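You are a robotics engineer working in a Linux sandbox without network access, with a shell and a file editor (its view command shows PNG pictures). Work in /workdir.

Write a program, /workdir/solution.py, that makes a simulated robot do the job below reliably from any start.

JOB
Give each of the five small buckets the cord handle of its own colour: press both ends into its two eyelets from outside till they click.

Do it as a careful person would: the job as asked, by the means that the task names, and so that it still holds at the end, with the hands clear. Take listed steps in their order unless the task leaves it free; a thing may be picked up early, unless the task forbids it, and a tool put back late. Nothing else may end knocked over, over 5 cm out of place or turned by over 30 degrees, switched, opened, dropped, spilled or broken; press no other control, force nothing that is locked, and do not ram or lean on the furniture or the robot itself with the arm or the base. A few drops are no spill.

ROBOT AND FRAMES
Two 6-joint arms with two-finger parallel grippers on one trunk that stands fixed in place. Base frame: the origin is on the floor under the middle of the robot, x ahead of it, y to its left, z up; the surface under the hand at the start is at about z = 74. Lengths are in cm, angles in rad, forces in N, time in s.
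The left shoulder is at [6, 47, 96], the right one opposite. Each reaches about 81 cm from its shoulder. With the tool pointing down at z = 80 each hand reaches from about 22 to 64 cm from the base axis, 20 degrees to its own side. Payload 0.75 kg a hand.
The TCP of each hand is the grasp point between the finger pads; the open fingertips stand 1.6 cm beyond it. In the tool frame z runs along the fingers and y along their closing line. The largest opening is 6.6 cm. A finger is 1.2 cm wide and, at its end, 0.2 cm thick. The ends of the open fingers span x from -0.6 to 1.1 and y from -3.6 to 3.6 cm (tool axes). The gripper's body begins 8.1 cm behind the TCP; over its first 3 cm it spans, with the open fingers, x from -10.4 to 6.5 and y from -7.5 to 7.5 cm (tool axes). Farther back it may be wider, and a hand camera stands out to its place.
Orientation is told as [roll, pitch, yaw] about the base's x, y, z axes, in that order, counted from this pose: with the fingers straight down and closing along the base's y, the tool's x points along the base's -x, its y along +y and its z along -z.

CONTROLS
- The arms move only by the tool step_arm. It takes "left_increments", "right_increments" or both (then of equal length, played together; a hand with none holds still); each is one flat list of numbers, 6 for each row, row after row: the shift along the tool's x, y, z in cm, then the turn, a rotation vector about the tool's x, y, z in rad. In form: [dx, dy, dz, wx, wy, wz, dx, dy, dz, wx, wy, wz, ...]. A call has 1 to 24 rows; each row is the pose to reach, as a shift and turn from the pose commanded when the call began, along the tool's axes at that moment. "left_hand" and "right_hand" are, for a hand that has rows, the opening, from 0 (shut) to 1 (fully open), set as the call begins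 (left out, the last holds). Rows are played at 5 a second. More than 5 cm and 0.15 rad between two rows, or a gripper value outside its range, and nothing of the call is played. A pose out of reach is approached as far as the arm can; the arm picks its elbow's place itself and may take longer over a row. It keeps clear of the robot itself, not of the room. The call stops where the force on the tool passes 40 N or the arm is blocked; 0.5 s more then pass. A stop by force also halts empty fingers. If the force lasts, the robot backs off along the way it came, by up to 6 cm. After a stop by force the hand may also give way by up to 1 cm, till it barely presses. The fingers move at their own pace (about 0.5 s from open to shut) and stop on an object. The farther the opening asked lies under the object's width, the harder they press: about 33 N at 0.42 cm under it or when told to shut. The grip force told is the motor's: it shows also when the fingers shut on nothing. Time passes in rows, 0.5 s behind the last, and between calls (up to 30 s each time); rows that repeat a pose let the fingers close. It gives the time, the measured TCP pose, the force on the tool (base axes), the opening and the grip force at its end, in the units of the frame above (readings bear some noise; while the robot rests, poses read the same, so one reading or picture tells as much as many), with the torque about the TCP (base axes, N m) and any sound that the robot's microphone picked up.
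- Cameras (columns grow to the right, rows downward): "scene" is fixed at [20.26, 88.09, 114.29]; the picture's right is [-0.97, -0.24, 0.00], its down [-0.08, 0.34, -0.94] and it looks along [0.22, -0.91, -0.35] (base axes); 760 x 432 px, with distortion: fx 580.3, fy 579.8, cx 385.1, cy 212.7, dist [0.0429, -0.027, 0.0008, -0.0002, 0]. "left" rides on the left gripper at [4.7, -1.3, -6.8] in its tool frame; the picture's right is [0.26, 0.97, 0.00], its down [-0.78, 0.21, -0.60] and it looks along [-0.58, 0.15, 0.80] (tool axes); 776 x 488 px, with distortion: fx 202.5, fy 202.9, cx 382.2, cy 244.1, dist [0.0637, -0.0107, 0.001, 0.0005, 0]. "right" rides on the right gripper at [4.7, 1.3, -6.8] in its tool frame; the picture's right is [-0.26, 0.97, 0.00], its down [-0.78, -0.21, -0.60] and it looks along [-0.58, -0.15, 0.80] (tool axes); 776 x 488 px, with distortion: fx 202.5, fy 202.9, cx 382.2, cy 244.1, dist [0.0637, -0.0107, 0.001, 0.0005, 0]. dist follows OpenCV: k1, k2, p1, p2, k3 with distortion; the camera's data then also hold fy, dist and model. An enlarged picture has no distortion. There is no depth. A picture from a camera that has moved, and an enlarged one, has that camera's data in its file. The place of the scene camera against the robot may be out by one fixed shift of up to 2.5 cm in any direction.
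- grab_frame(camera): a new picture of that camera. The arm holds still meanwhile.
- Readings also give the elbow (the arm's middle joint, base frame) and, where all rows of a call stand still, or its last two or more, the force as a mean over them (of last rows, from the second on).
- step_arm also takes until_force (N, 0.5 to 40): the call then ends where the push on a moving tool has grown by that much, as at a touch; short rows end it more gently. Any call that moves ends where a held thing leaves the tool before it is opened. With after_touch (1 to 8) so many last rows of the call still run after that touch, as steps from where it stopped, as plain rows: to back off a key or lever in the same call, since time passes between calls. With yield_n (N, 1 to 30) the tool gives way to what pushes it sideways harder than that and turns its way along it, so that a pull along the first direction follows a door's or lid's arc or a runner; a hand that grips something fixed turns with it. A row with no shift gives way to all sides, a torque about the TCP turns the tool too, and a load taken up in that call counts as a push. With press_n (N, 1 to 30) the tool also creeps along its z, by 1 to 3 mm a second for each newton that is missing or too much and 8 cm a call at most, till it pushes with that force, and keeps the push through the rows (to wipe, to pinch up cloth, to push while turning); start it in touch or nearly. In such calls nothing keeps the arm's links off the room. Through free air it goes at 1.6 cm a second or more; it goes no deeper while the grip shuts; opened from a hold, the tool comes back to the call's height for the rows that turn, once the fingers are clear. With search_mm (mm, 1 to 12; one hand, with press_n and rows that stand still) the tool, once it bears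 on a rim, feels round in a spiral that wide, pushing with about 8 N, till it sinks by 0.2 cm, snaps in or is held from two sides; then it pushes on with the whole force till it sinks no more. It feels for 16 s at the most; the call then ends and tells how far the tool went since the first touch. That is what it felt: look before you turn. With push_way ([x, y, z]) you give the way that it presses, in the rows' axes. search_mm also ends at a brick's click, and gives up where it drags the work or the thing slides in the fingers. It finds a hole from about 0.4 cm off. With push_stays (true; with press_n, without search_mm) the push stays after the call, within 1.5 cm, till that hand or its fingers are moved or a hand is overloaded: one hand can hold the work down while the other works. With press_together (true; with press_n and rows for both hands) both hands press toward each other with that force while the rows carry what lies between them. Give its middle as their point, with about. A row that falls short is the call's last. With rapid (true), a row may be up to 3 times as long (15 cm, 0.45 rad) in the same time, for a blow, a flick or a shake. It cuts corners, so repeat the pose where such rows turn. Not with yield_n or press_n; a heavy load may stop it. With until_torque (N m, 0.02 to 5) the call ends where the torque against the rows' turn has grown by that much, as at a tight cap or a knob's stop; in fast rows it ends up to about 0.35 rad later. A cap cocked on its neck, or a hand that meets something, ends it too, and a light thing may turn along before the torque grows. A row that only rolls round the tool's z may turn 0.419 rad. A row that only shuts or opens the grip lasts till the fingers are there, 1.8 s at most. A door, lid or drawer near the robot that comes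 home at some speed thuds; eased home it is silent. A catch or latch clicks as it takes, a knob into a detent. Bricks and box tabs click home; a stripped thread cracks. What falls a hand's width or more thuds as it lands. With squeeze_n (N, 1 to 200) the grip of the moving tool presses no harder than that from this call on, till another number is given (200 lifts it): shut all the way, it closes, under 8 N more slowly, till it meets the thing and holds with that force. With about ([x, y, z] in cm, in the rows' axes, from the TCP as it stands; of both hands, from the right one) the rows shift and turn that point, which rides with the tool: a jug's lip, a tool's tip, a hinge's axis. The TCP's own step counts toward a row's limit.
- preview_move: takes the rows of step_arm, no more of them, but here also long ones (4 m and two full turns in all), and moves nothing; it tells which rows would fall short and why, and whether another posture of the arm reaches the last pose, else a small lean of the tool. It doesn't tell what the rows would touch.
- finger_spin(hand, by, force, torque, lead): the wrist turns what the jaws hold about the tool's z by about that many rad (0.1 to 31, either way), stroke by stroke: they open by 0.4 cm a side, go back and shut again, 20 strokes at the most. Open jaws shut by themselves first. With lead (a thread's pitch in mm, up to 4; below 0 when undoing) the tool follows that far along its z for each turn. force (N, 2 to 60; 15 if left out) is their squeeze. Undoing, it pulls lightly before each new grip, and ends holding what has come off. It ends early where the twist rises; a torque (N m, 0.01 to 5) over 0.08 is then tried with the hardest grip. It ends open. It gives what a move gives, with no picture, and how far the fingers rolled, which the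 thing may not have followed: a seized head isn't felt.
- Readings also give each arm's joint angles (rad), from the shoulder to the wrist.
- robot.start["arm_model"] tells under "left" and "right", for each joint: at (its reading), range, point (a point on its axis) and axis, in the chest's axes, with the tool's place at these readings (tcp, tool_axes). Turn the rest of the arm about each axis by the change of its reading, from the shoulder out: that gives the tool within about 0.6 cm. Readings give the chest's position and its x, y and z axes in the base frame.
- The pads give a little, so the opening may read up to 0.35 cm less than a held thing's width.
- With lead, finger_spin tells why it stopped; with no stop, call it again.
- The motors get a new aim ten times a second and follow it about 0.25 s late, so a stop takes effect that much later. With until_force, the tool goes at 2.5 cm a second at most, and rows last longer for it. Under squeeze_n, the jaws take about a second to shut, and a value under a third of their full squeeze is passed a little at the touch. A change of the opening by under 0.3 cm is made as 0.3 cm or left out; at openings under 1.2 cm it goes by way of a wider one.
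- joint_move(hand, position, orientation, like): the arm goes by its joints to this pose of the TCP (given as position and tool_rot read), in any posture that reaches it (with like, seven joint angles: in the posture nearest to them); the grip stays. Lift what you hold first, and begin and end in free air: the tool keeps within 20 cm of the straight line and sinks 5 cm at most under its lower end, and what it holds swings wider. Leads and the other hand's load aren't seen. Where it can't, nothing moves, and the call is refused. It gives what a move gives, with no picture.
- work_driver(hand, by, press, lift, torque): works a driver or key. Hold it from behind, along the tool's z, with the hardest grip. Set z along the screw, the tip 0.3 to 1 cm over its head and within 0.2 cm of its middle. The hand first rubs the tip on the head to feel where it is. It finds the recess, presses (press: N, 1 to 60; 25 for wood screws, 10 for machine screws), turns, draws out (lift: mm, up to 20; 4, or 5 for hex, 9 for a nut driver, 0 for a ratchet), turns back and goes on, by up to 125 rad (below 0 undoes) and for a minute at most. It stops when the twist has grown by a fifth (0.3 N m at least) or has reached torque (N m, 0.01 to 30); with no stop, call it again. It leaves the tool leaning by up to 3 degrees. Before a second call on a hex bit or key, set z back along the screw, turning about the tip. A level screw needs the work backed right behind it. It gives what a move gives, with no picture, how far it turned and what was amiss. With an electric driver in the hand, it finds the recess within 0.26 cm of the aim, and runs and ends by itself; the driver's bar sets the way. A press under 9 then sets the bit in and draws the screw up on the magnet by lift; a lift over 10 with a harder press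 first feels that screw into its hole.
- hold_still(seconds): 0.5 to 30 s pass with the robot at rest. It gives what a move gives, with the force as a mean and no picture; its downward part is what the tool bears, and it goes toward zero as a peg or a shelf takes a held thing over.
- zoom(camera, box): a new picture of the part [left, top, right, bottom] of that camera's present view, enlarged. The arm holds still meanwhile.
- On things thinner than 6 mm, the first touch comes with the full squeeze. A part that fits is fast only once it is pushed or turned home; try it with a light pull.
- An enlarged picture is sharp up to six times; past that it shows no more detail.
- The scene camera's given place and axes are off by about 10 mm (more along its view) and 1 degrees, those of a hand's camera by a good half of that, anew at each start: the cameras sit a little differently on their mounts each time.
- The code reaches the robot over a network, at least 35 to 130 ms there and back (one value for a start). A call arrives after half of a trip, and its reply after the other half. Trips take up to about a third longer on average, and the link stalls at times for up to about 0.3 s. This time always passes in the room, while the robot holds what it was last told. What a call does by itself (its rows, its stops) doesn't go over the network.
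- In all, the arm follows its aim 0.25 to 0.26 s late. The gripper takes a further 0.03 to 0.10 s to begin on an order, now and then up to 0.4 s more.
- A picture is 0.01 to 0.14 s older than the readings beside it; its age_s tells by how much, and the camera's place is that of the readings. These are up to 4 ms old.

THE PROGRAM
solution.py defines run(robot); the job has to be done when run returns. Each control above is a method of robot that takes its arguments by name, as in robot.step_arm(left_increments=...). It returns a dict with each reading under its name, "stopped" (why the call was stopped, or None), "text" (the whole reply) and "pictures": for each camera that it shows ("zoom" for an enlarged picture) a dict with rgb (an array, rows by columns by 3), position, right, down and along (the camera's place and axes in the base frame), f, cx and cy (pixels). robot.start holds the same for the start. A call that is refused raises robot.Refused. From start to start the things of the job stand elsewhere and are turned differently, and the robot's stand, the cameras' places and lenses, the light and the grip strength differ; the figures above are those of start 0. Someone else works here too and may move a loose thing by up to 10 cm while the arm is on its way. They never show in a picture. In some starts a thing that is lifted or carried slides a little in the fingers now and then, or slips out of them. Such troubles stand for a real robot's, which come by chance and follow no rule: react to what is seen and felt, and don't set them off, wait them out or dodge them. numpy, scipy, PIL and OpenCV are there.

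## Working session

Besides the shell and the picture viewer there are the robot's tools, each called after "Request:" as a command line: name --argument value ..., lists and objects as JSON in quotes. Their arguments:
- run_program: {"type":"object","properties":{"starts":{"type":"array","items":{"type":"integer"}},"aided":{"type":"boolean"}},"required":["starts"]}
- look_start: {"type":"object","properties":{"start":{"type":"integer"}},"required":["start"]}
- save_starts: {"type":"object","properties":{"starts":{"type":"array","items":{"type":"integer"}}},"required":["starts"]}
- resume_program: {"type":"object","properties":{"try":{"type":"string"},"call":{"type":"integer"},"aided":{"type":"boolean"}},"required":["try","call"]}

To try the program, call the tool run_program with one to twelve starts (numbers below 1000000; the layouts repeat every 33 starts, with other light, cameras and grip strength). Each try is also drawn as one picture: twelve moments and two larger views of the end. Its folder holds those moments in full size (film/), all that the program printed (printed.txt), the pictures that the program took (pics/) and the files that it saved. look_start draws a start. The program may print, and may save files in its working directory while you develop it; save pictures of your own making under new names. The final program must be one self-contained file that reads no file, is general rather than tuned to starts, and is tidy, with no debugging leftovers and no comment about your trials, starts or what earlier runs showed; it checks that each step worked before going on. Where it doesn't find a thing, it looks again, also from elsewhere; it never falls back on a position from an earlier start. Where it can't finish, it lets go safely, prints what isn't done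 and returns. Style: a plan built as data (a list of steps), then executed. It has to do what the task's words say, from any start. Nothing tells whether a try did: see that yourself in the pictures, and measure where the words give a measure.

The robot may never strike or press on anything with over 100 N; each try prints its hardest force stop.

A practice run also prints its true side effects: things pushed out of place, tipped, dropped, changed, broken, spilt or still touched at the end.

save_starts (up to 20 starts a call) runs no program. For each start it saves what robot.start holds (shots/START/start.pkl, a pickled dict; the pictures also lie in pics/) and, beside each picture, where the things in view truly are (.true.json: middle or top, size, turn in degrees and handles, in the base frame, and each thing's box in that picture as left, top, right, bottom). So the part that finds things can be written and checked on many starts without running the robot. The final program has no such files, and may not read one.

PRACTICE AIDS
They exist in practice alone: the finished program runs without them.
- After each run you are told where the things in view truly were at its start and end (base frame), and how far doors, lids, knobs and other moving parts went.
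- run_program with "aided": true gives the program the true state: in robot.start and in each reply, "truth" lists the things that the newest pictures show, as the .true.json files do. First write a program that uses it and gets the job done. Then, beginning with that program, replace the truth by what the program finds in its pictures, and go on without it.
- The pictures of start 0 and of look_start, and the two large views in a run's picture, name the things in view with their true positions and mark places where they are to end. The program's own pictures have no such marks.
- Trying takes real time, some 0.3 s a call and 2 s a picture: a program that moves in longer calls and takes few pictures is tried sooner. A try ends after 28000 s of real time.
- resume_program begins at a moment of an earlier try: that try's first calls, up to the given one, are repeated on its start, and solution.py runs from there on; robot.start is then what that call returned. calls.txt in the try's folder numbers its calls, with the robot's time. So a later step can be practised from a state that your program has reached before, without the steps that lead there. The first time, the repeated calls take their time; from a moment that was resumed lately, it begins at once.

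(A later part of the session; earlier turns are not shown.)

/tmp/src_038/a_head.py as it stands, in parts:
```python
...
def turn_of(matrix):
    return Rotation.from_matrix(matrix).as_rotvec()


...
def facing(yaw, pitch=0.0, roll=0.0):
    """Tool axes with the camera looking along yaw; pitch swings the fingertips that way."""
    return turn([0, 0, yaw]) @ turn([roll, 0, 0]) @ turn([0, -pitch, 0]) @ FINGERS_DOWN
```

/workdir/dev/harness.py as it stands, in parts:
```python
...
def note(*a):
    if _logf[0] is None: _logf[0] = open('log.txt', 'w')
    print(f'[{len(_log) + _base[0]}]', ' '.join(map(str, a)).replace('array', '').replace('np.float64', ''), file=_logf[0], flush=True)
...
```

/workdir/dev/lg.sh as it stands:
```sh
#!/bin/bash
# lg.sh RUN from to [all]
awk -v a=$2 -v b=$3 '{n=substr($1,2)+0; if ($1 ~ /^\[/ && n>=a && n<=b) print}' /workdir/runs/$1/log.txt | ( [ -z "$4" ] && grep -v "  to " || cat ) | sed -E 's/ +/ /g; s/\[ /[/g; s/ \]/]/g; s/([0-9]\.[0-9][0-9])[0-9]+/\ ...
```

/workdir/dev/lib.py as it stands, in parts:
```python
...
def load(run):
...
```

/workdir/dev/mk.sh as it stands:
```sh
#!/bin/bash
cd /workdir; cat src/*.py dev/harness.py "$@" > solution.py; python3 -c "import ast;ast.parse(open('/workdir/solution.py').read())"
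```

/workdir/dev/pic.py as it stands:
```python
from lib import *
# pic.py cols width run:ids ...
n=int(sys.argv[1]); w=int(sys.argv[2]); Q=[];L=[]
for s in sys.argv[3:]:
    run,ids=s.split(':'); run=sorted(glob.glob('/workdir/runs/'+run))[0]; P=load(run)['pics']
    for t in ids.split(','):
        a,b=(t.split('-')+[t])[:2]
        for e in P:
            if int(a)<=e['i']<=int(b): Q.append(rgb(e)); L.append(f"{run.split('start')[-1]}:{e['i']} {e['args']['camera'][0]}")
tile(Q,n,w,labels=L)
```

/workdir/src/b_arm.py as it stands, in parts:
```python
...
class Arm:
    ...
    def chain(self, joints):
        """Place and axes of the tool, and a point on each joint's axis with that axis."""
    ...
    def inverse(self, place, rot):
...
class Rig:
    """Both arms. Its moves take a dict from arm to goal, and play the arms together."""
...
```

View /workdir/dev/m.jpg

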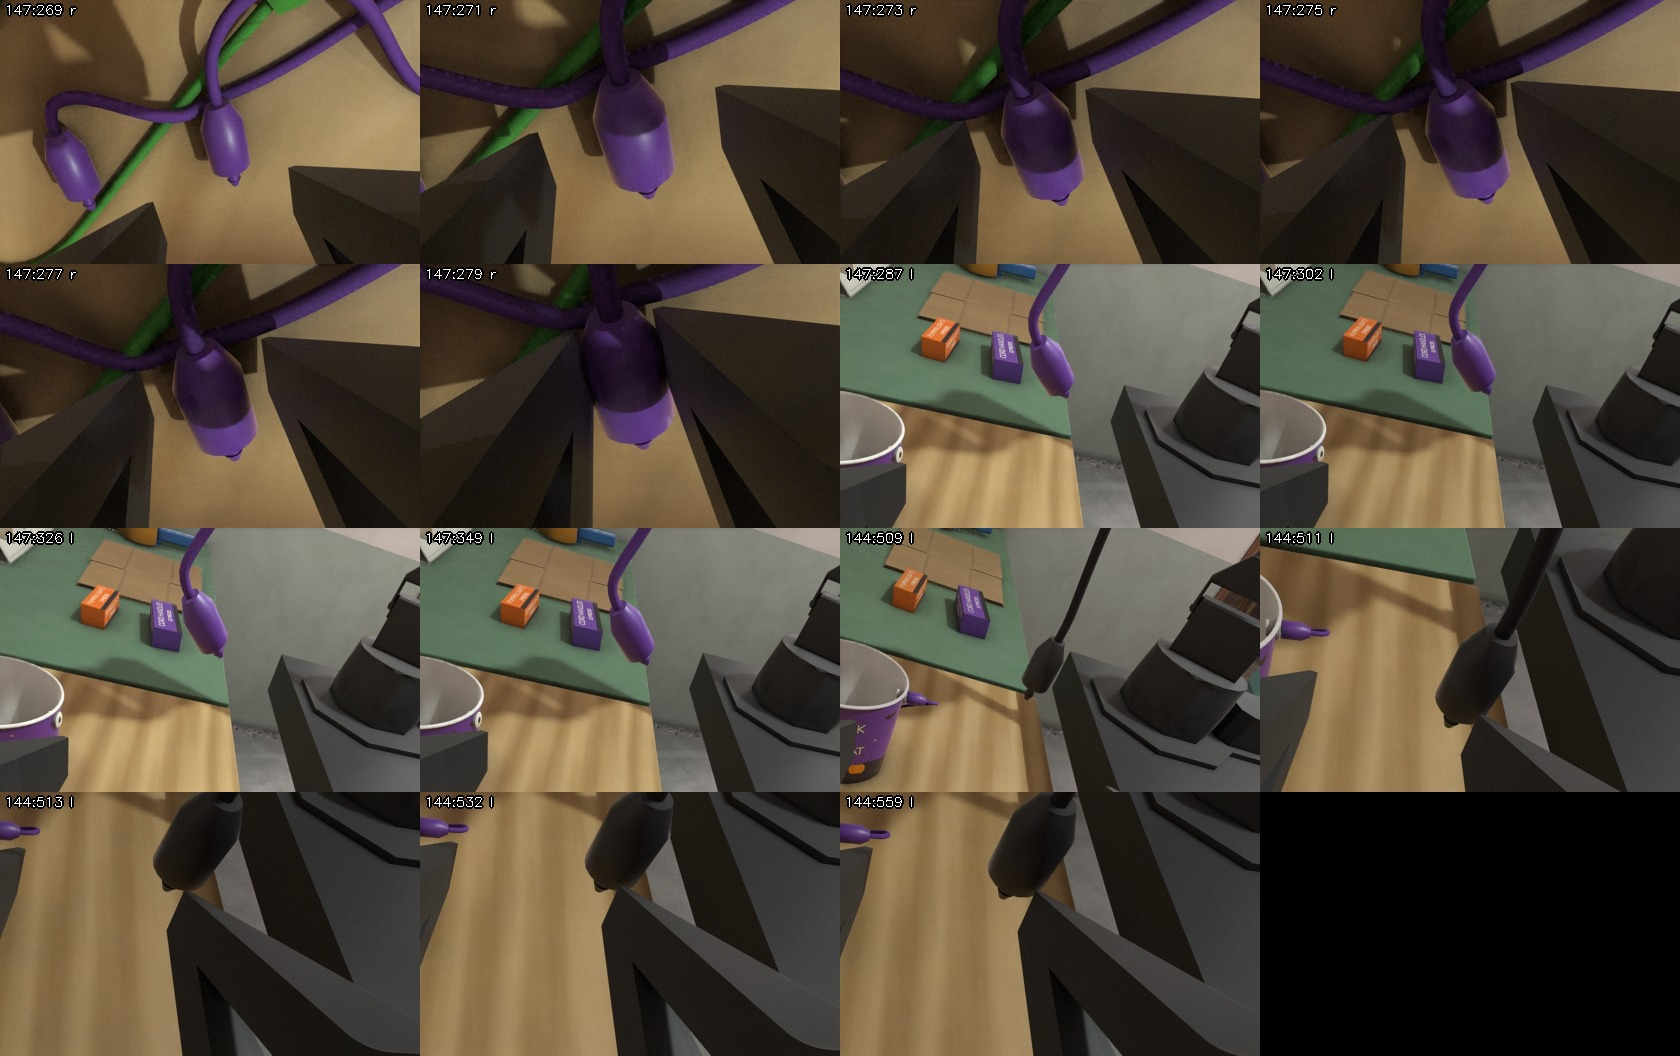

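```bash
cd /workdir/dev; ./lg.sh 039_start144 505 700 | grep -E "plug|held|shut"; ./lg.sh 039_start144 385 440 1 | grep -v STATE | cut -c1-250 | head -40; grep REACH ../runs/039_start144/log.txt | head -3; OMP_NUM_THREADS=1 python3 pic.py 4 420 039_start144:395-401,428-436,586-594,675-683
```

```text
[509] plug 0.76 0 [34.93 -15.16 96.07] [0.08 0.08 -0.99] in hand [0.50 2.66 10.92] [-0.98 -0.11 0.15]
[511] plug 0.68 0 [35.10 -14.23 96.5] [0.11 0.08 -0.99] in hand [0.03 1.64 2.93] [-0.96 -0.04 0.24]
[513] plug 0.11 0 [35.55 -14.88 97.30] [-0.05 0.09 -0.99] in hand [0.64 1.30 0.54] [-0.96 0.14 0.23]
[528] plug 0.74 0 [35.16 -14.45 96.48] [0.09 0.09 -0.99] in hand [0.19 2.03 9.61] [-0.98 -0.12 0.14]
[530] plug 0.82 0 [35.11 -14.26 96.54] [0.10 0.07 -0.99] in hand [-0.38 1.72 3.74] [-0.96 -0.02 0.25]
[532] plug 0.12 0 [35.36 -14.83 97.47] [-0.09 0.08 -0.99] in hand [0.53 1.32 0.55] [-0.95 0.17 0.24]
[555] plug 0.74 0 [35.33 -14.55 96.56] [0.08 0.06 -0.99] in hand [0.46 1.44 9.93] [-0.97 -0.10 0.17]
[557] plug 0.8 0 [35.28 -14.30 96.59] [0.1 0.08 -0.99] in hand [-0.40 1.60 3.82] [-0.97 -0.03 0.23]
[559] plug 0.17 0 [35.84 -14.95 97.39] [0.00 0.09 -0.99] in hand [0.49 1.08 0.79] [-0.97 0.07 0.23]
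[582] plug 0.74 0 [35.24 -14.68 96.33] [0.08 0.06 -0.99] in hand [0.06 1.5 10.22] [-0.98 -0.09 0.16]
[584] plug 0.76 0 [35.25 -14.54 96.44] [0.09 0.05 -0.99] in hand [-0.37 1.47 3.84] [-0.96 -0.04 0.26]
[586] plug 0.48 0 [35.69 -15.96 96.65] [0.07 -0.03 -0.99] in hand [0.05 1.10 1.97] [-0.94 0.00 0.32]
[588] plug 0.55 0 [36.51 -15.39 96.34] [0.06 -0.12 -0.98] in hand [-2.43 1.28 0.58] [-0.90 0. 0.42]
[590] plug 0.49 0 [36.92 -14.38 96.42] [0.06 -0.11 -0.99] in hand [-2.65 1.26 0.20] [-0.90 -0.03 0.43]
[592] plug 0.68 0 [36.78 -13.75 96.79] [0.02 -0.10 -0.99] in hand [-2.66 1.25 0.65] [-0.89 -0.04 0.43]
[593] shut 0.46 32.7
[594] TROUBLE black take_both_ends the fingers did not get the plug properly
[617] plug 0.73 0 [35.23 -15.10 96.22] [0.08 0.04 -0.99] in hand [-0.21 1.85 10.71] [-0.97 -0.07 0.18]
[619] plug 0.76 0 [35.32 -14.52 96.60] [0.08 0.01 -0.99] in hand [-0.25 1.71 3.65] [-0.96 -0.02 0.27]
[621] plug 0.33 0 [35.36 -16.18 96.76] [0.05 -0.07 -0.99] in hand [0.12 1.57 2.29] [-0.94 0.01 0.33]
[644] plug 0.75 0 [35.26 -14.61 96.41] [0.09 0.06 -0.99] in hand [0.25 1.78 10.53] [-0.98 -0.09 0.17]
[646] plug 0.82 0 [35.27 -14.29 96.57] [0.08 0.05 -0.99] in hand [-0.18 1.70 4.17] [-0.96 -0.01 0.26]
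[648] plug 0.33 0 [35.37 -15.91 96.69] [0.09 0.06 -0.99] in hand [0.12 1.47 2.37] [-0.97 -0.01 0.22]
[671] plug 0.73 0 [35.34 -14.94 96.03] [0.08 0.05 -0.99] in hand [-0.43 1.84 10.69] [-0.98 -0.06 0.18]
[673] plug 0.8 0 [35.47 -14.23 96.40] [0.09 0.06 -0.99] in hand [-0.06 1.49 3.69] [-0.97 -0.03 0.23]
[675] plug 0.62 0 [35.93 -15.38 96.58] [0.08 -0.01 -0.99] in hand [-0.01 1.08 2.01] [-0.95 -0. 0.31]
[677] plug 0.58 0 [37.05 -14.99 96.52] [0.14 0.00 -0.99] in hand [-1.84 1.03 1.08] [-0.94 -0.06 0.32]
[679] plug 0.6 0 [37.62 -14.09 96.56] [0.15 0.01 -0.98] in hand [-2.49 1.17 0.68] [-0.93 -0.09 0.33]
[681] plug 0.71 0 [37.50 -13.37 96.58] [0.13 0.01 -0.99] in hand [-2.69 1.22 0.82] [-0.93 -0.11 0.34]
[682] shut 0.42 33.2
[683] TROUBLE black take_both_ends the fingers did not get the plug properly
[385] to right [37.5 1.2 95.6] err [0.19 -0.08 0.02] F [-3. -5.9 -1.4] w 6.56
[386] sight orange [47.81 0.06 84.78] [-0.05 -0.02 0.99] 0.79 eye 0.47 2.98
[386] pick plan 1.1, 'left', [25.2 , 36.11, 74.63], 0.2, 0
[387] to right [30. -42. 102.] err [0.18 0.17 -0.08] F [3.1 0.3 1.4] w 6.56
[388] to left [25.2 34.8 93.] err [0.16 0.07 -0.04] F [0.8 0.5 1.2] w 2.81
[390] to left [25.2 34.4 80.6] err [-0.16 0.03 0.18] F [1.5 -1.2 1.2] w 2.81
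[391] plug 0.81 0 [24.50 36.82 74.57] [-0.06 0.99 0.01] in hand [-1.12 0.58 6.54] [-0.98 0.06 0.18]
[392] to left [24.6 35.1 77.3] err [-0.04 -0.2 0.1] F [0.3 -1.2 2.] w 2.81
[393] plug 0.81 0 [24.50 36.85 74.61] [-0.06 0.99 0.01] in hand [-1.31 -0.05 3.14] [-0.98 -0.00 0.19]
[394] REACH ["left hand out of reach, approached as far as the arm can: row 2 row 2: the arm would meet the robot's body; short by 0.7 cm and 0.0 rad"]
[394] to left [24.6 35.5 75.6] err [0.04 -0.42 1.43] F [1.3 -1. 2.] w 2.19
[395] plug 0.77 0 [24.49 36.77 74.67] [-0.06 0.99 0.01] in hand [-1.15 0.05 2.63] [-0.98 0.00 0.19]
[396] to left nudge err [-0.11 -0.48 1.03] F [0.2 -0.6 -2.2] trim [-8. 8. 8. -8. -8. 8.]
[397] plug 0.81 0 [24.51 36.82 74.63] [-0.06 0.99 0.01] in hand [-1.48 -0.12 2.37] [-0.99 0.01 0.10]
[398] REACH ["left hand out of reach, approached as far as the arm can: row 3 row 3: the arm would meet the robot's body; short by 0.3 cm and 0.05 rad"]
[398] to left nudge err [-0.27 -0.22 0.86] F [1.8 -2.3 -2.9] trim [-17. 17. 17. -17. -17. 9.]
[399] plug 0.81 0 [24.51 36.77 74.68] [-0.06 0.99 -0.00] in hand [-1.19 -0.21 2.08] [-0.99 -0.00 0.06]
[400] shut 0.0 25.7
[401] TROUBLE yellow pick_cord the fingers did not get the plug properly
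[403] to left [24.3 35.4 93.] err [0.44 -1.15 1.33] F [-0.3 -0.7 -2.2] w 2.81
[404] to left [30. 42. 102.] err [0.07 -1.4 2.01] F [-2.9 1.3 -2.8] w 6.6
[405] to left [40. 35.5 104.8] err [0.31 -0.99 0.81] F [-2.9 1.2 -1.4] w 6.6
[407] to left [42. 13.5 104.8] err [0.65 -0.73 0.44] F [-3.7 4.1 -1.9] w 6.6
[409] to left [34. 11.5 104.8] err [1.08 -1.19 0.32] F [-3.8 4.9 -3.4] w 6.6
[411] to left [34. 41.5 104.8] err [0.37 -1.38 1.12] F [3.2 -0.3 0.9] w 6.6
[413] to left [30. 42. 102.] err [0.44 -1.21 1.34] F [3. -0.9 1.4] w 6.6
[414] to right [40. -35.5 104.8] err [-0.18 0.02 -0.17] F [-3.2 -2.3 -0.7] w 6.56
[416] to right [42. -13.5 104.8] err [-0.09 -0.2 -0.31] F [-3.8 -3.2 -2.6] w 6.56
[418] to right [34. -11.5 104.8] err [-0.05 -0.08 0.11] F [-3.2 -4.5 -2.6] w 6.56
[420] to right [34. -41.5 104.8] err [0.08 0.23 -0.05] F [4.1 1. 2.] w 6.56
[421] pick plan 1.1, 'left', [25.4 , 36.15, 74.63], 0.2, 0
[422] to right [30. -42. 102.] err [-0.19 0.07 -0.19] F [3.9 0. 0.7] w 6.56
[423] to left [25.4 34.8 93.] err [0.58 -0.92 1.34] F [0.7 -0.3 2.2] w 2.81
[425] to left [25.4 34.5 80.6] err [0.41 -0.56 1.57] F [0.3 -1.6 1.1] w 2.81
[426] plug 0.81 0 [24.62 36.79 74.54] [-0.07 0.99 0.00] in hand [-1.10 1.03 8.10] [-0.97 0.04 0.22]
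[427] to left [24.8 35.1 77.3] err [0.29 -0.59 1.4] F [0.8 -1.5 1.7] w 2.81
[428] plug 0.83 0 [24.55 36.77 74.60] [-0.07 0.99 0.01] in hand [-1.28 0.23 4.51] [-0.97 -0.01 0.21]
[429] to left [24.7 35.4 75.6] err [0.22 -0.4 1.41] F [1.1 -1.8 2.4] w 2.19
[430] plug 0.76 0 [24.60 36.70 74.72] [-0.07 0.99 0.00] in hand [-1.07 0.10 2.59] [-0.97 -0.02 0.23]
[431] to left nudge err [0.09 -0.37 1.11] F [1.9 -2.9 -2.8] trim [-8. 8. 8. -8. -8. 3.]
[394] REACH ["left hand out of reach, approached as far as the arm can: row 2 (row 2: the arm would meet the robot's body; short by 0.7 cm and 0.0 rad)"]
[398] REACH ["left hand out of reach, approached as far as the arm can: row 3 (row 3: the arm would meet the robot's body; short by 0.3 cm and 0.052 rad)"]
[747] REACH ["left hand out of reach, approached as far as the arm can: row 3 (row 3: the arm would meet the robot's body; short by 0.3 cm and 0.087 rad)"]
```

View /workdir/dev/m.jpg

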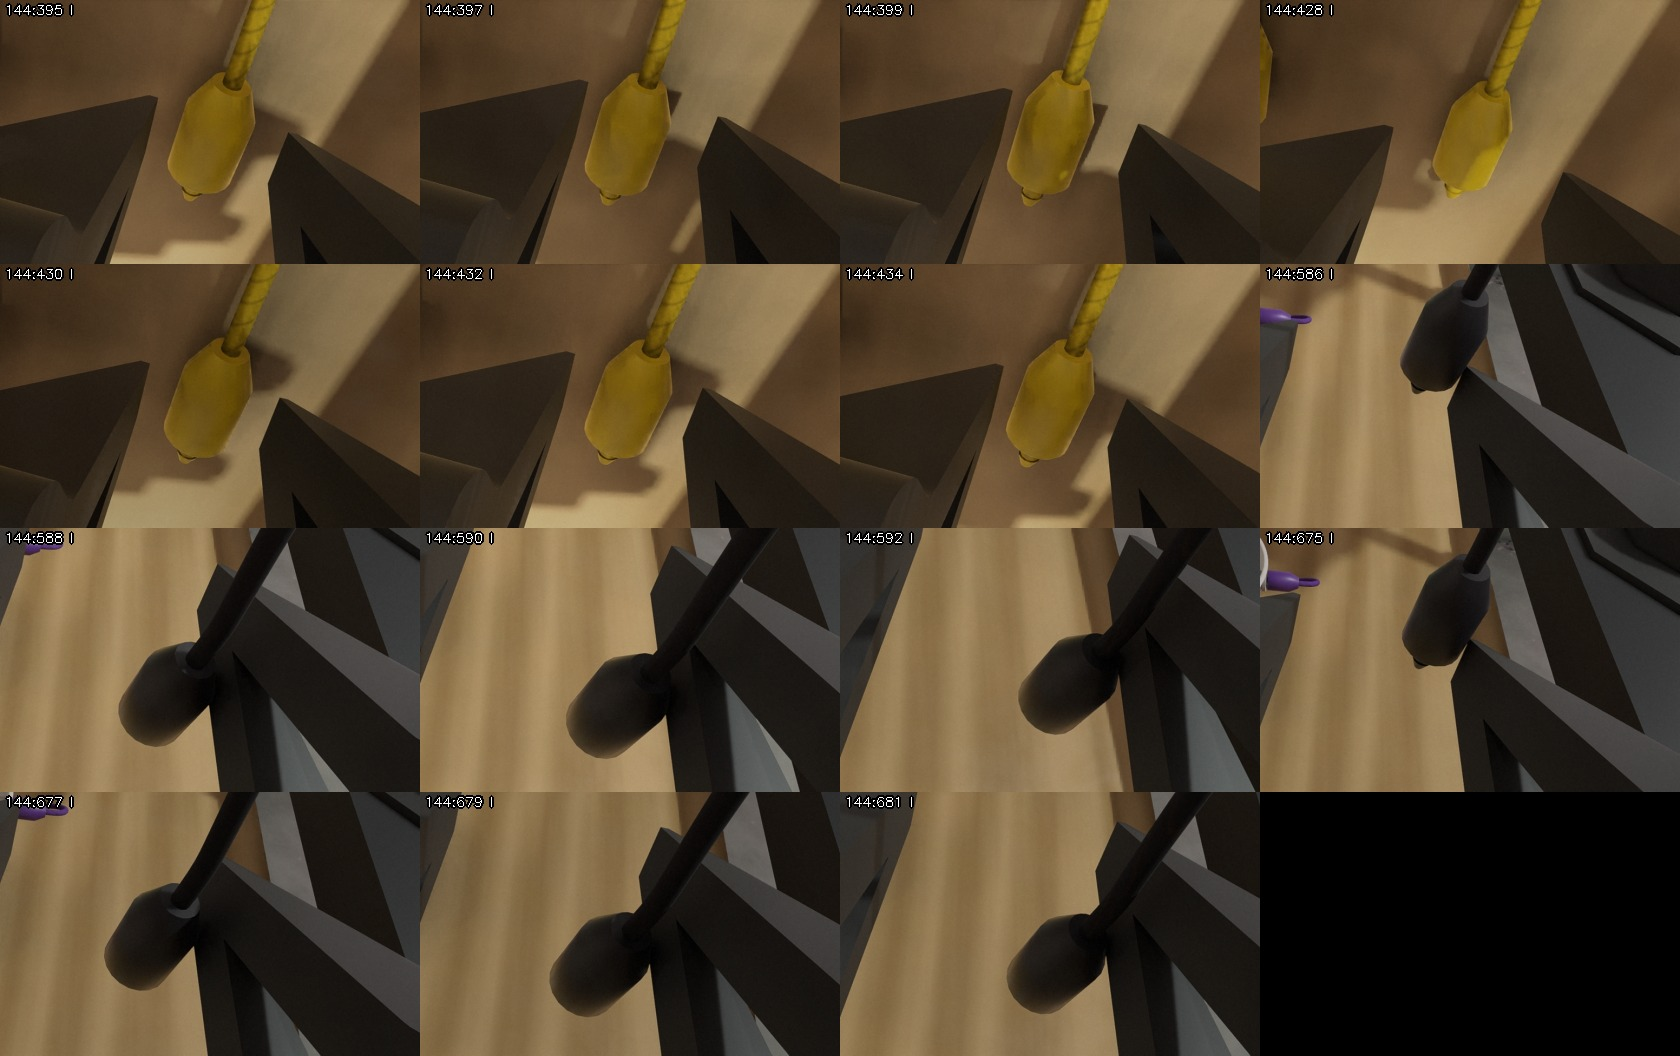

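```bash
cd /workdir; cat > dev/e14.py <<'E'
def _main(robot):
    rig=Rig(robot); out=[]
    arm=rig.left
    p0,r0=arm.told
    for z,pitch,roll in ((75.6,0.2,0),(83.8,0.2,0)):
      for y in (24,32,40,47,54):
        for yaw in np.arange(-5,7)*np.pi/6:
            rot=facing(yaw,pitch,roll); xs=36-np.arange(22)*0.8
            q=arm.inverse(np.array([36,y,z]),rot); 
            poses=[arm.chain(arm.joints+t*(q-arm.joints))[:2] for t in (.33,.66)]+[(np.array([x,y,z]),rot) for x in xs]
            rows=[np.r_[r0.T@(p-p0),turn_of(r0.T@r)] for p,r in poses]
            r=robot.preview_move(left_increments=np.ravel(rows).tolist())
            out.append((z,pitch,roll,y,yaw,r['text']))
    note({k:v for k,v in r.items()})
    _pk.dump(out,open('probe.pkl','wb'))
E
dev/mk.sh dev/e14.py
```

```text
(no output)
```

Request:
run_program --starts '[144]' --aided true

```text
start 144: the program ran to its end; ended at 11 s after 120 calls; force stops 0; side effects: none; picture: runs/040_start144/film.png
truly, at the start (base frame, cm): cord handle middle [40.0, -14.6, 74.3]; cord end middle [35.7, -22.1, 74.6], turned -12.0 degrees; cord end middle [40.4, -23.3, 74.6], turned 164.0 degrees; cord handle middle [37.5, -39.6, 74.3]; cord end middle [37.4, -48.3, 74.6], turned 17.0 degrees; cord end middle [42.0, -47.1, 74.6], turned -167.0 degrees; cord handle middle [36.5, 3.5, 74.3]; cord end middle [32.1, 10.0, 74.6], turned 32.0 degrees; cord end middle [36.2, 12.6, 74.6], turned -148.0 degrees; cord handle middle [27.8, 27.4, 74.3]; cord end middle [25.1, 35.7, 74.6], turned 5.0 degrees; cord end middle [29.9, 35.9, 74.6], turned -180.0 degrees; cord handle middle [24.0, -10.9, 74.3]; cord end middle [21.7, -2.4, 74.6], turned 1.0 degrees; cord end middle [26.5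, -2.5, 74.6], turned 177.0 degrees; small bucket middle [52.2, 15.4, 79.4], turned -114.0 degrees
truly, at the end (base frame, cm): cord handle middle [40.0, -14.6, 74.3]; cord end middle [35.7, -22.1, 74.6], turned -12.0 degrees; cord end middle [40.4, -23.3, 74.6], turned 164.0 degrees; cord handle middle [37.5, -39.6, 74.3]; cord end middle [37.4, -48.3, 74.6], turned 17.0 degrees; cord end middle [42.0, -47.1, 74.6], turned -167.0 degrees; cord handle middle [36.5, 3.5, 74.3]; cord end middle [32.1, 10.0, 74.6], turned 32.0 degrees; cord end middle [36.2, 12.6, 74.6], turned -148.0 degrees; cord handle middle [27.8, 27.4, 74.3]; cord end middle [25.1, 35.7, 74.6], turned 5.0 degrees; cord end middle [29.9, 35.9, 74.6], turned -180.0 degrees; cord handle middle [24.0, -10.9, 74.3]; cord end middle [21.7, -2.4, 74.6], turned 1.0 degrees; cord end middle [26.5, -2.5, 74.6], turned 177.0 degrees; small bucket middle [52.2, 15.4, 79.4], turned -114.0 degrees
```

```bash
cd /workdir/dev; cut -c1-900 ../runs/040_start144/log.txt; cat > t46.py <<'E'
import pickle,re,numpy as np
O=pickle.load(open('/workdir/runs/040_start144/probe.pkl','rb'))
print(O[20][5][:900])
for k in range(0,len(O),12):
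    s=''
    for o in O[k:k+12]:
        m=re.search(r"rows? (\d+)[^:]*: the arm would meet",o[5]); m2=re.search(r"rows? (\d+)",o[5])
        s+=f' {36-(int(m[1])-3)*.8:5.1f}' if m else (f' ?{36-(int(m2[1])-3)*.8:4.1f}' if m2 else '    - ')
    print(O[k][0],O[k][3],s)
E
python3 t46.py
```

```text
[120] {'stopped': None, 'text': 'left hand would fall short: row 3, 4, 5, 6, 7, 8, 9, 10, 11, 12, 13, 14, 15, 16, 17, 18, 19, 20, 21, 22, 23, 24 (row 3: joint 6 at its end (1 is at the shoulder); short by 0.9 cm and 0.279 rad; another posture of the arm reaches the last pose)', 'left hand would fall short': 'row 3, 4, 5, 6, 7, 8, 9, 10, 11, 12, 13, 14, 15, 16, 17, 18, 19, 20, 21, 22, 23, 24 (row 3: joint 6 at its end (1 is at the shoulder); short by 0.9 cm and 0.279 rad; another posture of the arm reaches the last pose)', 'truth': [{'name': 'cord handle', 'centre': [40.0, -14.6, 74.3], 'corners': [[36.0, -20.9, 74.6], [40.7, -22.0, 74.6], [43.1, -9.6, 74.2], [39.6, -8.8, 74.2]], 'top_z': 74.6}, {'name': 'cord end', 'centre': [35.7, -22.1, 74.6], 'size': [1.3, 1.3, 2.7], 'yaw': -12.0, 'tilt': 90, 'foot_top_z': [74.0, 75.3]}, {'name': 'cord end', 'centre': [40.4, -23.3, 74.6], 'size': [1.3
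left hand would fall short: row 18, 19, 20, 21, 22, 23, 24 (row 18: the arm would meet the robot's body; short by 1.2 cm and 0.0 rad; no clear posture reaches the last pose from here)
75.6 24   20.8  23.2  24.0  24.8  24.8  24.8  23.2  24.8  24.0  23.2 ?36.0    - 
75.6 32   20.8  23.2  24.0  24.8  24.8  24.8  23.2  24.8  24.0  23.2 ?34.4    - 
75.6 40   20.8  23.2  24.0  24.8  24.8  24.8  23.2  24.8  24.0  23.2  24.0  23.2
75.6 47   24.0  23.2  24.0  24.8  24.8 ?26.4  23.2  24.8  24.0  23.2  24.0 ?36.0
75.6 54   24.0  23.2  24.0  24.8  24.8  24.8 ?24.0  24.8  24.0  23.2  20.8 ?36.0
83.8 24   19.2  20.8  20.8  20.8  19.2    -   19.2  20.8  20.8 ?20.8 ?36.0    - 
83.8 32   19.2  20.8  20.8  20.8  19.2    -   19.2  20.8  20.8  20.8 ?35.2    - 
83.8 40   20.0  20.8  21.6  20.8  21.6  19.2  21.6  20.8  20.8  20.8 ?20.0    - 
83.8 47   20.0  21.6  22.4  22.4  21.6  21.6  22.4  22.4  21.6  21.6  19.2 ?36.0
83.8 54  ?20.8  20.8  20.8  21.6  22.4  21.6  20.8  21.6  22.4  21.6  20.0 ?36.0
```

```bash
cd /workdir/dev; ./lg.sh 039_start149 335 560 | grep -v "squeeze\|washer" | cut -c1-150
```

```text
[338] sight orange [37.47 0.88 84.44] [0.00 -0.00 1.] 1.0 eye 0.97 -1.61
[338] ready? [37.47 0.88 84.55] -1.60 0.0 6.0
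[338] STATE orange_take_both_ends cpu 70 t 525.1
[344] plug 0.78 0 [35.21 14.35 96.17] [0.08 -0.16 -0.98] in hand [-0.26 -0.04 10.67] [-0.99 0.07 0.02]
[346] plug 0.79 0 [35.24 13.85 96.42] [0.07 -0.17 -0.98] in hand [-0.88 0.08 4.05] [-0.98 -0.00 0.19]
[348] plug 0.71 0 [35.24 13.80 96.55] [0.05 -0.16 -0.98] in hand [-0.88 -0.02 0.90] [-0.97 -0.02 0.21]
[350] plug 0.73 0 [35.22 13.77 96.55] [0.04 -0.13 -0.98] in hand [-1.05 0.03 1.08] [-0.97 -0.02 0.23]
[351] shut 1.11 32.8
[352] held right [-1.02 -0.01 1.02] [-0.97 -0.00 0.23] 0.61 fault 0.27
[354] held left [-1.14 0.00 1.31] [-0.99 0.00 0.12] 0.68 fault 0.47
[355] held right [-1.01 -0.01 1.02] [-0.97 -0.01 0.23] 0.73 fault 0.26
[355] STATE orange_press_ends_in cpu 73 t 550.7
[358] eyelet left [37.48 6.25 83.31] [0.01 1. -0.00] 45 0.94 rel [-2.08 -6.80 -7.95]
[359] eyelet right [37.14 -5.24 83.32] [-0.03 -0.99 0.01] 45 0.93 rel [-1.32 6.85 -8.06]
[359] ready? [37.37 0.5 84.55] 1.54 0.0 6.0
[359] ready? [37.37 0.5 84.55] 1.54 0.0 6.0
[362] eyelet left [37.51 6.24 83.17] [0.01 1. -0.00] 40 0.92 rel [-1.41 0.00 -0.01]
[363] eyelet right [37.23 -5.20 83.05] [-0.02 -1. 0.01] 41 1.01 rel [-1.34 0.1 -0.15]
[363] ready? [37.37 0.52 84.55] 1.55 0.0 6.0
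[364] held left [-1.15 0.01 1.32] [-0.99 0.01 0.11] 0.72 fault 0.51
[365] held right [-0.99 -0.02 0.99] [-0.97 -0.01 0.24] 0.63 fault 0.31
[368] eyelet left [37.51 6.22 83.18] [0.01 1. -0.00] 33 0.84 rel [-0.83 0.09 -0.12]
[369] eyelet right [37.24 -5.24 83.06] [-0.01 -1. 0.01] 31 0.9 rel [-0.75 -0.06 -0.06]
[374] ENTER 1 [0.58, 1.4] [[0.26, 0.02, -0.03], [0.26, -0.03, 0.00]] [[-0.30, -0.09, -0.03], [-0.34, 0.07, -0.03]]
[375] BACK 3.2 -0.65 3.26
[377] eyelet left [37.07 6.48 82.88] [0.09 0.99 -0.00] 10 0.45 rel [-1.09 0.36 -0.51]
[378] eyelet right [38.88 -3.43 82.86] [0.18 -0.98 0.00] 29 0.99 rel [-2.86 2.16 -0.30]
[378] ready? [38.20 1.39 84.55] 1.65 0.0 6.0
[380] eyelet left [37.38 7.93 84.24] [-0.13 0.99 -0.00] 17 0.52 rel [0.42 0.21 0.90]
[381] eyelet right [38.82 -3.44 82.90] [0.13 -0.99 0.00] 34 1.01 rel [-1.37 -0.14 0.13]
[381] ready? [38.10 2.24 84.55] 1.70 0.0 6.0
[382] held left [-1.11 0.00 1.28] [-0.99 0.01 0.12] 0.56 fault 0.43
[383] held right [-0.99 -0.01 0.97] [-0.97 -0.01 0.24] 0.65 fault 0.34
[386] eyelet left [37.12 8.24 84.30] [-0.15 0.98 -0.00] 9 0.57 rel [-0.48 0.32 0.00]
[387] eyelet right [38.91 -3.3 82.87] [0.13 -0.99 0.00] 3 0.17 rel [-0.83 0.03 -0.14]
[393] ENTER 1 [0.81, 0.65] [[0.27, 0.01, 0.02], [0.31, 0.02 , -0.00]] [[-0.36, -0.00, -0.03], [-0.22, 0.03, -0.09]]
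[394] BACK 3.2 -0.59 3.22
[396] eyelet left [37.38 7.00 84.80] [-0.13 0.99 -0.00] 3 0.18 rel [-2.39 0.09 0.78]
[397] eyelet right [39.06 -4.46 83.06] [-0.23 -0.97 0.00] 32 0.9 rel [-0.32 -0.03 0.30]
[397] ready? [38.22 1.73 84.55] 1.52 0.0 6.0
[399] eyelet left [37.55 7.36 85.00] [-0.13 0.99 -0.00] 3 0.21 rel [-1.98 -0.09 0.72]
[400] eyelet right [39.13 -4.41 83.04] [-0.23 -0.97 0.00] 45 1.0 rel [-1.47 0.16 -0.02]
[400] ready? [38.25 1.75 84.55] 1.51 0.0 6.0
[402] eyelet left [40.89 7.63 84.83] [0.24 0.97 -0.00] 38 0.36 rel [1.67 -10.43 -7.23]
[403] eyelet right [39.14 -4.31 83.11] [-0.24 -0.97 0.00] 45 0.97 rel [-1.57 6.87 -7.97]
[403] ready? [40.68 1.52 84.55] 1.32 1.48 6.0
[405] eyelet left [41.99 6.75 83.34] [0.23 0.97 0.00] 44 0.96 rel [-2.22 -6.98 -10.59]
[405] ready? [40.62 1.19 84.55] 1.33 1.56 6.0
[408] eyelet left [41.99 6.66 83.13] [0.23 0.97 0.00] 39 0.9 rel [-1.49 0.05 0.03]
[409] eyelet right [39.13 -4.42 83.05] [-0.24 -0.97 0.00] 41 1.0 rel [-1.21 -0.03 0.12]
[409] ready? [40.56 1.12 84.55] 1.33 1.55 6.0
[410] held left [-1.14 -0.00 1.27] [-0.99 0.00 0.09] 0.68 fault 0.59
[411] held right [-1.00 -0.01 0.98] [-0.97 -0.00 0.23] 0.67 fault 0.31
[414] eyelet left [41.99 6.67 83.14] [0.23 0.97 0.00] 34 0.9 rel [-0.84 0.02 -0.07]
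[415] eyelet right [39.15 -4.41 83.06] [-0.24 -0.97 0.00] 34 0.87 rel [-0.81 -0.02 -0.11]
[424] ENTER 1 [0.24, 0.27] [[0.18 , -0.07 , 0.10], [0.33 , -0.06, -0.06]] [[0.07, -0.12, -0.30], [-0.13, 0.19, -0.06]]
[425] BACK 3.2 -0.06 3.23
[427] eyelet left [42.15 6.72 83.14] [0.26 0.96 0.] 40 1.01 rel [-1.32 -0.08 -0.03]
[428] eyelet right [39.02 -4.23 82.97] [-0.28 -0.96 0.00] 37 0.85 rel [-1.51 -0.26 -0.05]
[428] ready? [40.59 1.24 84.55] 1.29 1.96 6.0
[429] held left [-1.15 -0.00 1.18] [-1. -0.00 -0.01] 0.63 fault 1.17
[430] held right [-1.02 -0.01 1.00] [-0.97 0.00 0.22] 0.65 fault 0.28
[433] eyelet left [42.15 6.67 83.11] [0.25 0.96 0.] 33 0.79 rel [-0.85 0.07 -0.16]
[434] eyelet right [39.01 -4.25 83.01] [-0.27 -0.96 0.00] 36 1.0 rel [-0.82 0.03 0.04]
[442] ENTER 1 [0.51, 0.16] [[0.25, 0.00, 0.02], [0.33, -0.05, -0.02]] [[0.12, -0.29, -0.04], [-0.10, 0.23, -0.23]]
[445] HEARD snap
[446] RESULT orange 1
[447] BACK 1.0 -0.99 1.17
[448] BACK 0.6 0.18 0.57
[450] FAST right
[452] eyelet left [41.63 5.41 83.08] [0.24 0.96 -0.00] 40 0.99 rel [-1.42 -0.02 -0.02]
[454] eyelet left [41.68 5.41 83.08] [0.24 0.96 -0.00] 40 0.97 rel [-1.30 -0.09 0.39]
[455] held left [-1.17 0.01 1.17] [-0.99 0.00 -0.03] 0.65 fault 1.29
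[455] TROUBLE orange press_ends_in the plug has shifted in the left hand
[455] STATE orange_recover cpu 81 t 649.8
[458] STATE orange_make_room cpu 81 t 657.9
[458] STATE orange_pick_cord cpu 81 t 657.9
[458] STATE orange_bring_bucket cpu 81 t 657.9
[458] STATE orange_take_both_ends cpu 81 t 657.9
[459] held left [-1.15 -0.00 1.15] [-1. -0.00 -0.02] 0.68 fault 1.27
[460] held right [-0.98 -0.01 0.93] [-0.97 -0.01 0.20] 0.58 fault 0.34
[468] plug 0.79 0 [34.91 -13.85 97.49] [0.20 0.00 -0.97] in hand [0.42 0.03 9.81] [-0.96 -0.20 0.17]
[470] plug 0.79 0 [34.96 -14.02 97.37] [0.21 0.05 -0.97] in hand [-1.21 -0.13 4.80] [-0.98 -0.00 0.15]
[472] plug 0.78 0 [34.95 -13.90 97.48] [0.22 0.02 -0.97] in hand [-0.96 -0.08 0.97] [-0.97 -0.01 0.22]
[473] shut 1.12 33.1
[474] held left [-0.92 -0.00 0.9] [-0.97 -0.00 0.23] 0.67 fault 0.47
[476] held left [-0.89 -0.00 0.86] [-0.96 0.00 0.24] 0.74 fault 0.54
[477] held right [-1.00 -0.00 0.93] [-0.97 -0.00 0.20] 0.61 fault 0.33
[477] STATE orange_press_ends_in cpu 86 t 685.6
[481] eyelet left [42.47 6.57 84.22] [0.37 0.92 -0.03] 8 0.23 rel [-1.77 2.41 -6.84]
[483] eyelet left [43.20 6.25 83.47] [0.34 0.94 -0.01] 45 0.96 rel [-1.86 1.79 -10.60]
[486] eyelet left [42.71 6.45 83.27] [0.30 0.95 -0.01] 23 0.66 rel [-1.28 0.62 -0.01]
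[488] eyelet left [42.70 6.47 83.28] [0.31 0.94 -0.01] 39 0.85 rel [-1.25 0.08 0.09]
[489] held left [-0.86 -0.01 0.83] [-0.96 0.00 0.24] 0.7 fault 0.6
[492] eyelet left [42.62 6.48 83.25] [0.30 0.95 -0.01] 16 0.6 rel [-0.75 0.27 -0.26]
[499] ENTER 0 [0.35] [[0.16, 0.03, 0.00]] [[-0.12, -0.02, -0.02]]
[500] BACK 1.6 -0.83 1.64
[502] eyelet left [42.86 6.39 83.30] [0.33 0.94 -0.01] 44 1.01 rel [-1.27 -0.24 0.21]
[503] held left [-0.85 -0.01 0.81] [-0.97 0.00 0.23] 0.71 fault 0.63
[506] eyelet left [42.79 6.37 83.26] [0.32 0.94 -0.01] 28 0.69 rel [-0.89 0.12 -0.13]
[513] ENTER 0 [0.31] [[0.14, -0.03, -0.00]] [[-0.04, -0.31, 0.09]]
[514] BACK 1.6 -0.75 1.52
[516] eyelet left [43.08 6.33 83.38] [0.34 0.93 -0.01] 44 0.99 rel [-1.28 -0.28 0.26]
[517] held left [-0.85 -0.02 0.81] [-0.97 0.00 0.24] 0.67 fault 0.63
[520] eyelet left [42.98 6.35 83.43] [0.33 0.94 -0.01] 30 0.79 rel [-0.83 0.12 0.08]
[524] ENTER 0 [0.18] [[0.13, -0.05, -0.02]] [[-0.07, -0.05, -0.02]]
[530] RESULT orange 0
[531] BACK 1.6 -0.96 1.49
[533] eyelet left [42.41 6.67 83.62] [0.29 0.95 -0.01] 14 0.25 rel [-1.11 0.74 0.19]
[533] TROUBLE orange press_ends_in the left hand cannot reach [47. 8.3 92.]
[533] STATE orange_recover cpu 88 t 756.3
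[536] STATE orange_make_room cpu 89 t 763.9
[536] STATE orange_pick_cord cpu 89 t 763.9
[536] STATE orange_bring_bucket cpu 89 t 763.9
[536] STATE orange_take_both_ends cpu 89 t 763.9
[537] held left [-0.83 0. 0.77] [-0.98 0.00 0.18] 0.7 fault 0.72
[538] held right [-0.99 0.00 0.91] [-0.98 0.00 0.16] 0.6 fault 0.33
[546] plug 0.76 0 [35.14 -14.10 97.57] [0.26 -0.16 -0.95] in hand [0.52 -0.21 10.04] [-0.90 -0.27 0.32]
[548] plug 0.77 0 [35.32 -13.67 97.89] [0.22 -0.22 -0.94] in hand [-0.76 -0.21 4.20] [-0.96 0.02 0.27]
[550] plug 0.81 0 [35.35 -13.79 97.89] [0.25 -0.24 -0.93] in hand [-1.03 0.00 1.23] [-0.97 -0.04 0.21]
[551] shut 1.12 32.9
[552] held left [-1.12 -0.01 1.17] [-0.97 -0.01 0.22] 0.7 fault 0.14
[554] held left [-1.13 -0.01 1.19] [-0.97 -0.01 0.22] 0.69 fault 0.15
[555] held right [-1.00 0.00 0.90] [-0.98 -0.00 0.15] 0.64 fault 0.33
[555] STATE orange_press_ends_in cpu 92 t 790.5
[559] eyelet left [42.27 5.63 83.46] [0.10 0.99 -0.01] 16 0.32 rel [-2.09 2.99 -7.68]
[559] TROUBLE orange press_ends_in the left hand cannot reach [46.3 9.5 95.1]
[559] STATE orange_recover cpu 92 t 799.4
```

```bash
cd /workdir/dev; grep -h peep ../runs/039*/log.txt | cut -c1-100; ./lg.sh 039_start149 486 531 1 | cut -c1-170; OMP_NUM_THREADS=1 python3 pic.py 4 420 039_start149:368,369,373,374,488,492,499,502,506,513,520,524
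```

```text
[34] peep left [ 4.613 -1.104 -6.83 ] 1.0 [0. 0. 0.]
[34] peep right [ 4.37   1.896 -6.215] 0.84375 [-0.  -0.6 -0. ]
[34] peep left [ 4.475 -1.074 -6.345] 1.0 [0. 0. 0.]
[34] peep right [ 5.59   1.981 -7.297] 0.859375 [-0.  -0.4 -0. ]
[34] peep left [ 4.438 -1.628 -7.13 ] 0.96875 [0.  0.2 0. ]
[34] peep right [ 3.81   2.031 -6.354] 0.34375 [-0.  -1.1 -0. ]
[34] peep left [ 4.721 -1.263 -5.802] 0.953125 [0. 0. 0.]
[34] peep right [ 4.671  2.301 -7.218] 0.625 [-0.  -1.2 -0. ]
[34] peep left [ 4.863 -1.263 -7.593] 1.0 [0. 0. 0.]
[34] peep right [ 4.904  1.528 -7.416] 1.0 [0. 0. 0.]
[34] peep left [ 4.208 -1.593 -7.367] 0.984375 [0.  0.1 0. ]
[34] peep right [ 5.1    1.553 -7.178] 1.0 [0. 0. 0.]
[34] peep left [ 5.691 -1.262 -7.608] 0.984375 [0. 0. 0.]
[34] peep right [ 4.643  1.309 -6.214] 1.0 [0. 0. 0.]
[34] peep left [ 4.197 -1.872 -7.183] 0.6875 [0. 1. 0.]
[34] peep right [ 4.29   1.041 -6.3  ] 1.0 [0. 0. 0.]
[34] peep left [ 4.352 -0.976 -6.351] 1.0 [0. 0. 0.]
[34] peep right [ 3.432  0.405 -6.023] 1.0 [0. 0. 0.]
[34] peep left [ 4.631 -0.941 -7.653] 1.0 [0. 0. 0.]
[34] peep right [ 5.144  0.675 -6.581] 0.953125 [0. 0. 0.]
[34] peep left [ 4.799 -1.346 -6.469] 0.96875 [0. 0. 0.]
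[34] peep right [ 3.755  1.248 -6.36 ] 1.0 [0. 0. 0.]
[34] peep left [ 4.395 -1.15  -7.111] 1.0 [0. 0. 0.]
[34] peep right [ 3.989  1.486 -6.473] 1.0 [0. 0. 0.]
[486] eyelet left [42.71 6.45 83.27] [0.30 0.95 -0.01] 23 0.66 rel [-1.28 0.62 -0.01]
[487] to left [43.8 9.4 83.8] err [0.06 -0.15 -0.08] F [7.4 -6. -1.1] w 1.12
[488] eyelet left [42.70 6.47 83.28] [0.31 0.94 -0.01] 39 0.85 rel [-1.25 0.08 0.09]
[489] held left [-0.86 -0.01 0.83] [-0.96 0.00 0.24] 0.7 fault 0.6
[490] to left nudge err [0.02 -0.02 0.24] F [-2.7 1.9 -0.8] trim [-0. 3. 0. 1. -1. -6.]
[491] to left nudge err [0.15 -0.15 0.2] F [1.1 -1.3 0.] trim [0. 3. 6. -1. -1. -6.]
[492] eyelet left [42.62 6.48 83.25] [0.30 0.95 -0.01] 16 0.6 rel [-0.75 0.27 -0.26]
[493] to left nudge err [-0.07 0.09 0.05] F [-4.7 4.4 -0.5] trim [1. 2. 7. -2. -7. -8.]
[494] to left nudge err [0.02 -0.19 -0.1] F [0.3 0.5 -0.1] trim [-1. 3. 5. -2. 1. -11.]
[495] to left nudge err [-0.04 0.03 0.17] F [-1.3 1.2 -0.2] trim [-1. 2. 9. -2. -6. -9.]
[496] to left nudge err [0.06 -0.05 -0.03] F [2.6 -2.3 0.4] trim [-1. 3. 8. -2. -2. -8.]
[497] to left nudge err [-0.03 0.03 0.] F [3.1 -2.6 0.3] trim [-1. 2. 10. -2. -5. -8.]
[499] washer [-0.34 0.06] 32.24 20
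[499] ENTER 0 [0.35] [[0.16, 0.03, 0.00]] [[-0.12, -0.02, -0.02]]
[500] to left nudge err [-0.08 0.06 0.04] F [-4.2 3.3 0.1] trim [-1. 2. 10. -2. -8. -3.]
[500] BACK 1.6 -0.83 1.64
[501] to left [43.8 9.4 83.8] err [0.01 -0.14 -0.17] F [6.7 -6.1 -1.6] w 1.12
[502] eyelet left [42.86 6.39 83.30] [0.33 0.94 -0.01] 44 1.01 rel [-1.27 -0.24 0.21]
[503] held left [-0.85 -0.01 0.81] [-0.97 0.00 0.23] 0.71 fault 0.63
[504] to left nudge err [0.25 -0.2 0.63] F [-1.8 0.7 0.7] trim [0. 4. 8. -1. -2. -5.]
[505] to left nudge err [0.05 -0.02 0.06] F [1.8 -1.7 0.4] trim [0. 3. 11. -0. -4. -5.]
[506] eyelet left [42.79 6.37 83.26] [0.32 0.94 -0.01] 28 0.69 rel [-0.89 0.12 -0.13]
[507] to left nudge err [0.06 -0.02 0.03] F [-1.5 0.5 0.2] trim [1. 3. 11. -1. -3. -9.]
[508] to left nudge err [-0.04 -0.01 -0.14] F [3.1 -2.8 -0.5] trim [1. 2. 10. -2. -1. -6.]
[509] to left nudge err [-0.02 0.03 0.16] F [-5.3 4.3 0.1] trim [0. 2. 14. 1. -8. -8.]
[510] to left nudge err [-0.08 0.05 -0.09] F [-3.1 2.3 0.8] trim [-0. 3. 10. 1. -6. -7.]
[511] to left nudge err [0.03 -0.01 -0.01] F [1.8 0.2 0.1] trim [0. 3. 10. 0. -5. -7.]
[513] washer [-0.3 0.06] 30.58 20
[513] ENTER 0 [0.31] [[0.14, -0.03, -0.00]] [[-0.04, -0.31, 0.09]]
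[514] to left nudge err [-0.2 -0.01 -0.08] F [-4.3 2.5 -0.2] trim [-0. 3. 8. -3. -7. -8.]
[514] BACK 1.6 -0.75 1.52
[515] to left [44. 9.3 83.8] err [0.02 -0.06 -0.15] F [-6.5 6.1 -0.2] w 1.12
[516] eyelet left [43.08 6.33 83.38] [0.34 0.93 -0.01] 44 0.99 rel [-1.28 -0.28 0.26]
[517] held left [-0.85 -0.02 0.81] [-0.97 0.00 0.24] 0.67 fault 0.63
[518] to left nudge err [0.07 -0.05 0.18] F [-3. 1.9 -1.4] trim [-0. -1. 6. 1. -4. -7.]
[519] to left nudge err [0.01 -0.04 -0.07] F [4.2 -3.9 0.5] trim [0. 0. 2. -2. 1. -6.]
[520] eyelet left [42.98 6.35 83.43] [0.33 0.94 -0.01] 30 0.79 rel [-0.83 0.12 0.08]
[521] to left nudge err [0.11 -0.09 0.47] F [-2.9 2.2 0.2] trim [1. 1. 10. -2. -8. -8.]
[522] to left nudge err [0.05 -0.03 -0.03] F [0.2 -0.5 0.1] trim [1. -1. 13. -2. -8. -10.]
[524] washer [0.18 0.02] 23.58 20
[524] ENTER 0 [0.18] [[0.13, -0.05, -0.02]] [[-0.07, -0.05, -0.02]]
[525] squeeze 7 [[-0.18, -0.27, 0.02], [8., -1., 2.], [-0.65, -0.07, -0.34], [8., 0., 5.]]
[526] squeeze 12 [[-0.21, -0.18, 0.05], [15., -1., 3.], [-0.63, -0.09, -0.34], [13., -0., 3.]]
[527] squeeze 15 [[-0.22, -0.22, 0.06], [17., -3., 3.], [-0.63, -0.1 , -0.35], [13., 0., 6.]]
[528] squeeze 17 [[-0.23, -0.22, 0.06], [21., 3., 1.], [-0.65, -0.12, -0.35], [20., -2., 4.]]
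[529] squeeze 19 [[-0.26, -0.23, 0.09], [19., -2., 1.], [-0.67, -0.18, -0.39], [18., -0., 5.]]
[530] RESULT orange 0
[531] to left nudge err [-0.04 -0.04 0.08] F [0. 1. -0.8] trim [-1. -0. 15. 1. -10. -8.]
[531] BACK 1.6 -0.96 1.49
```

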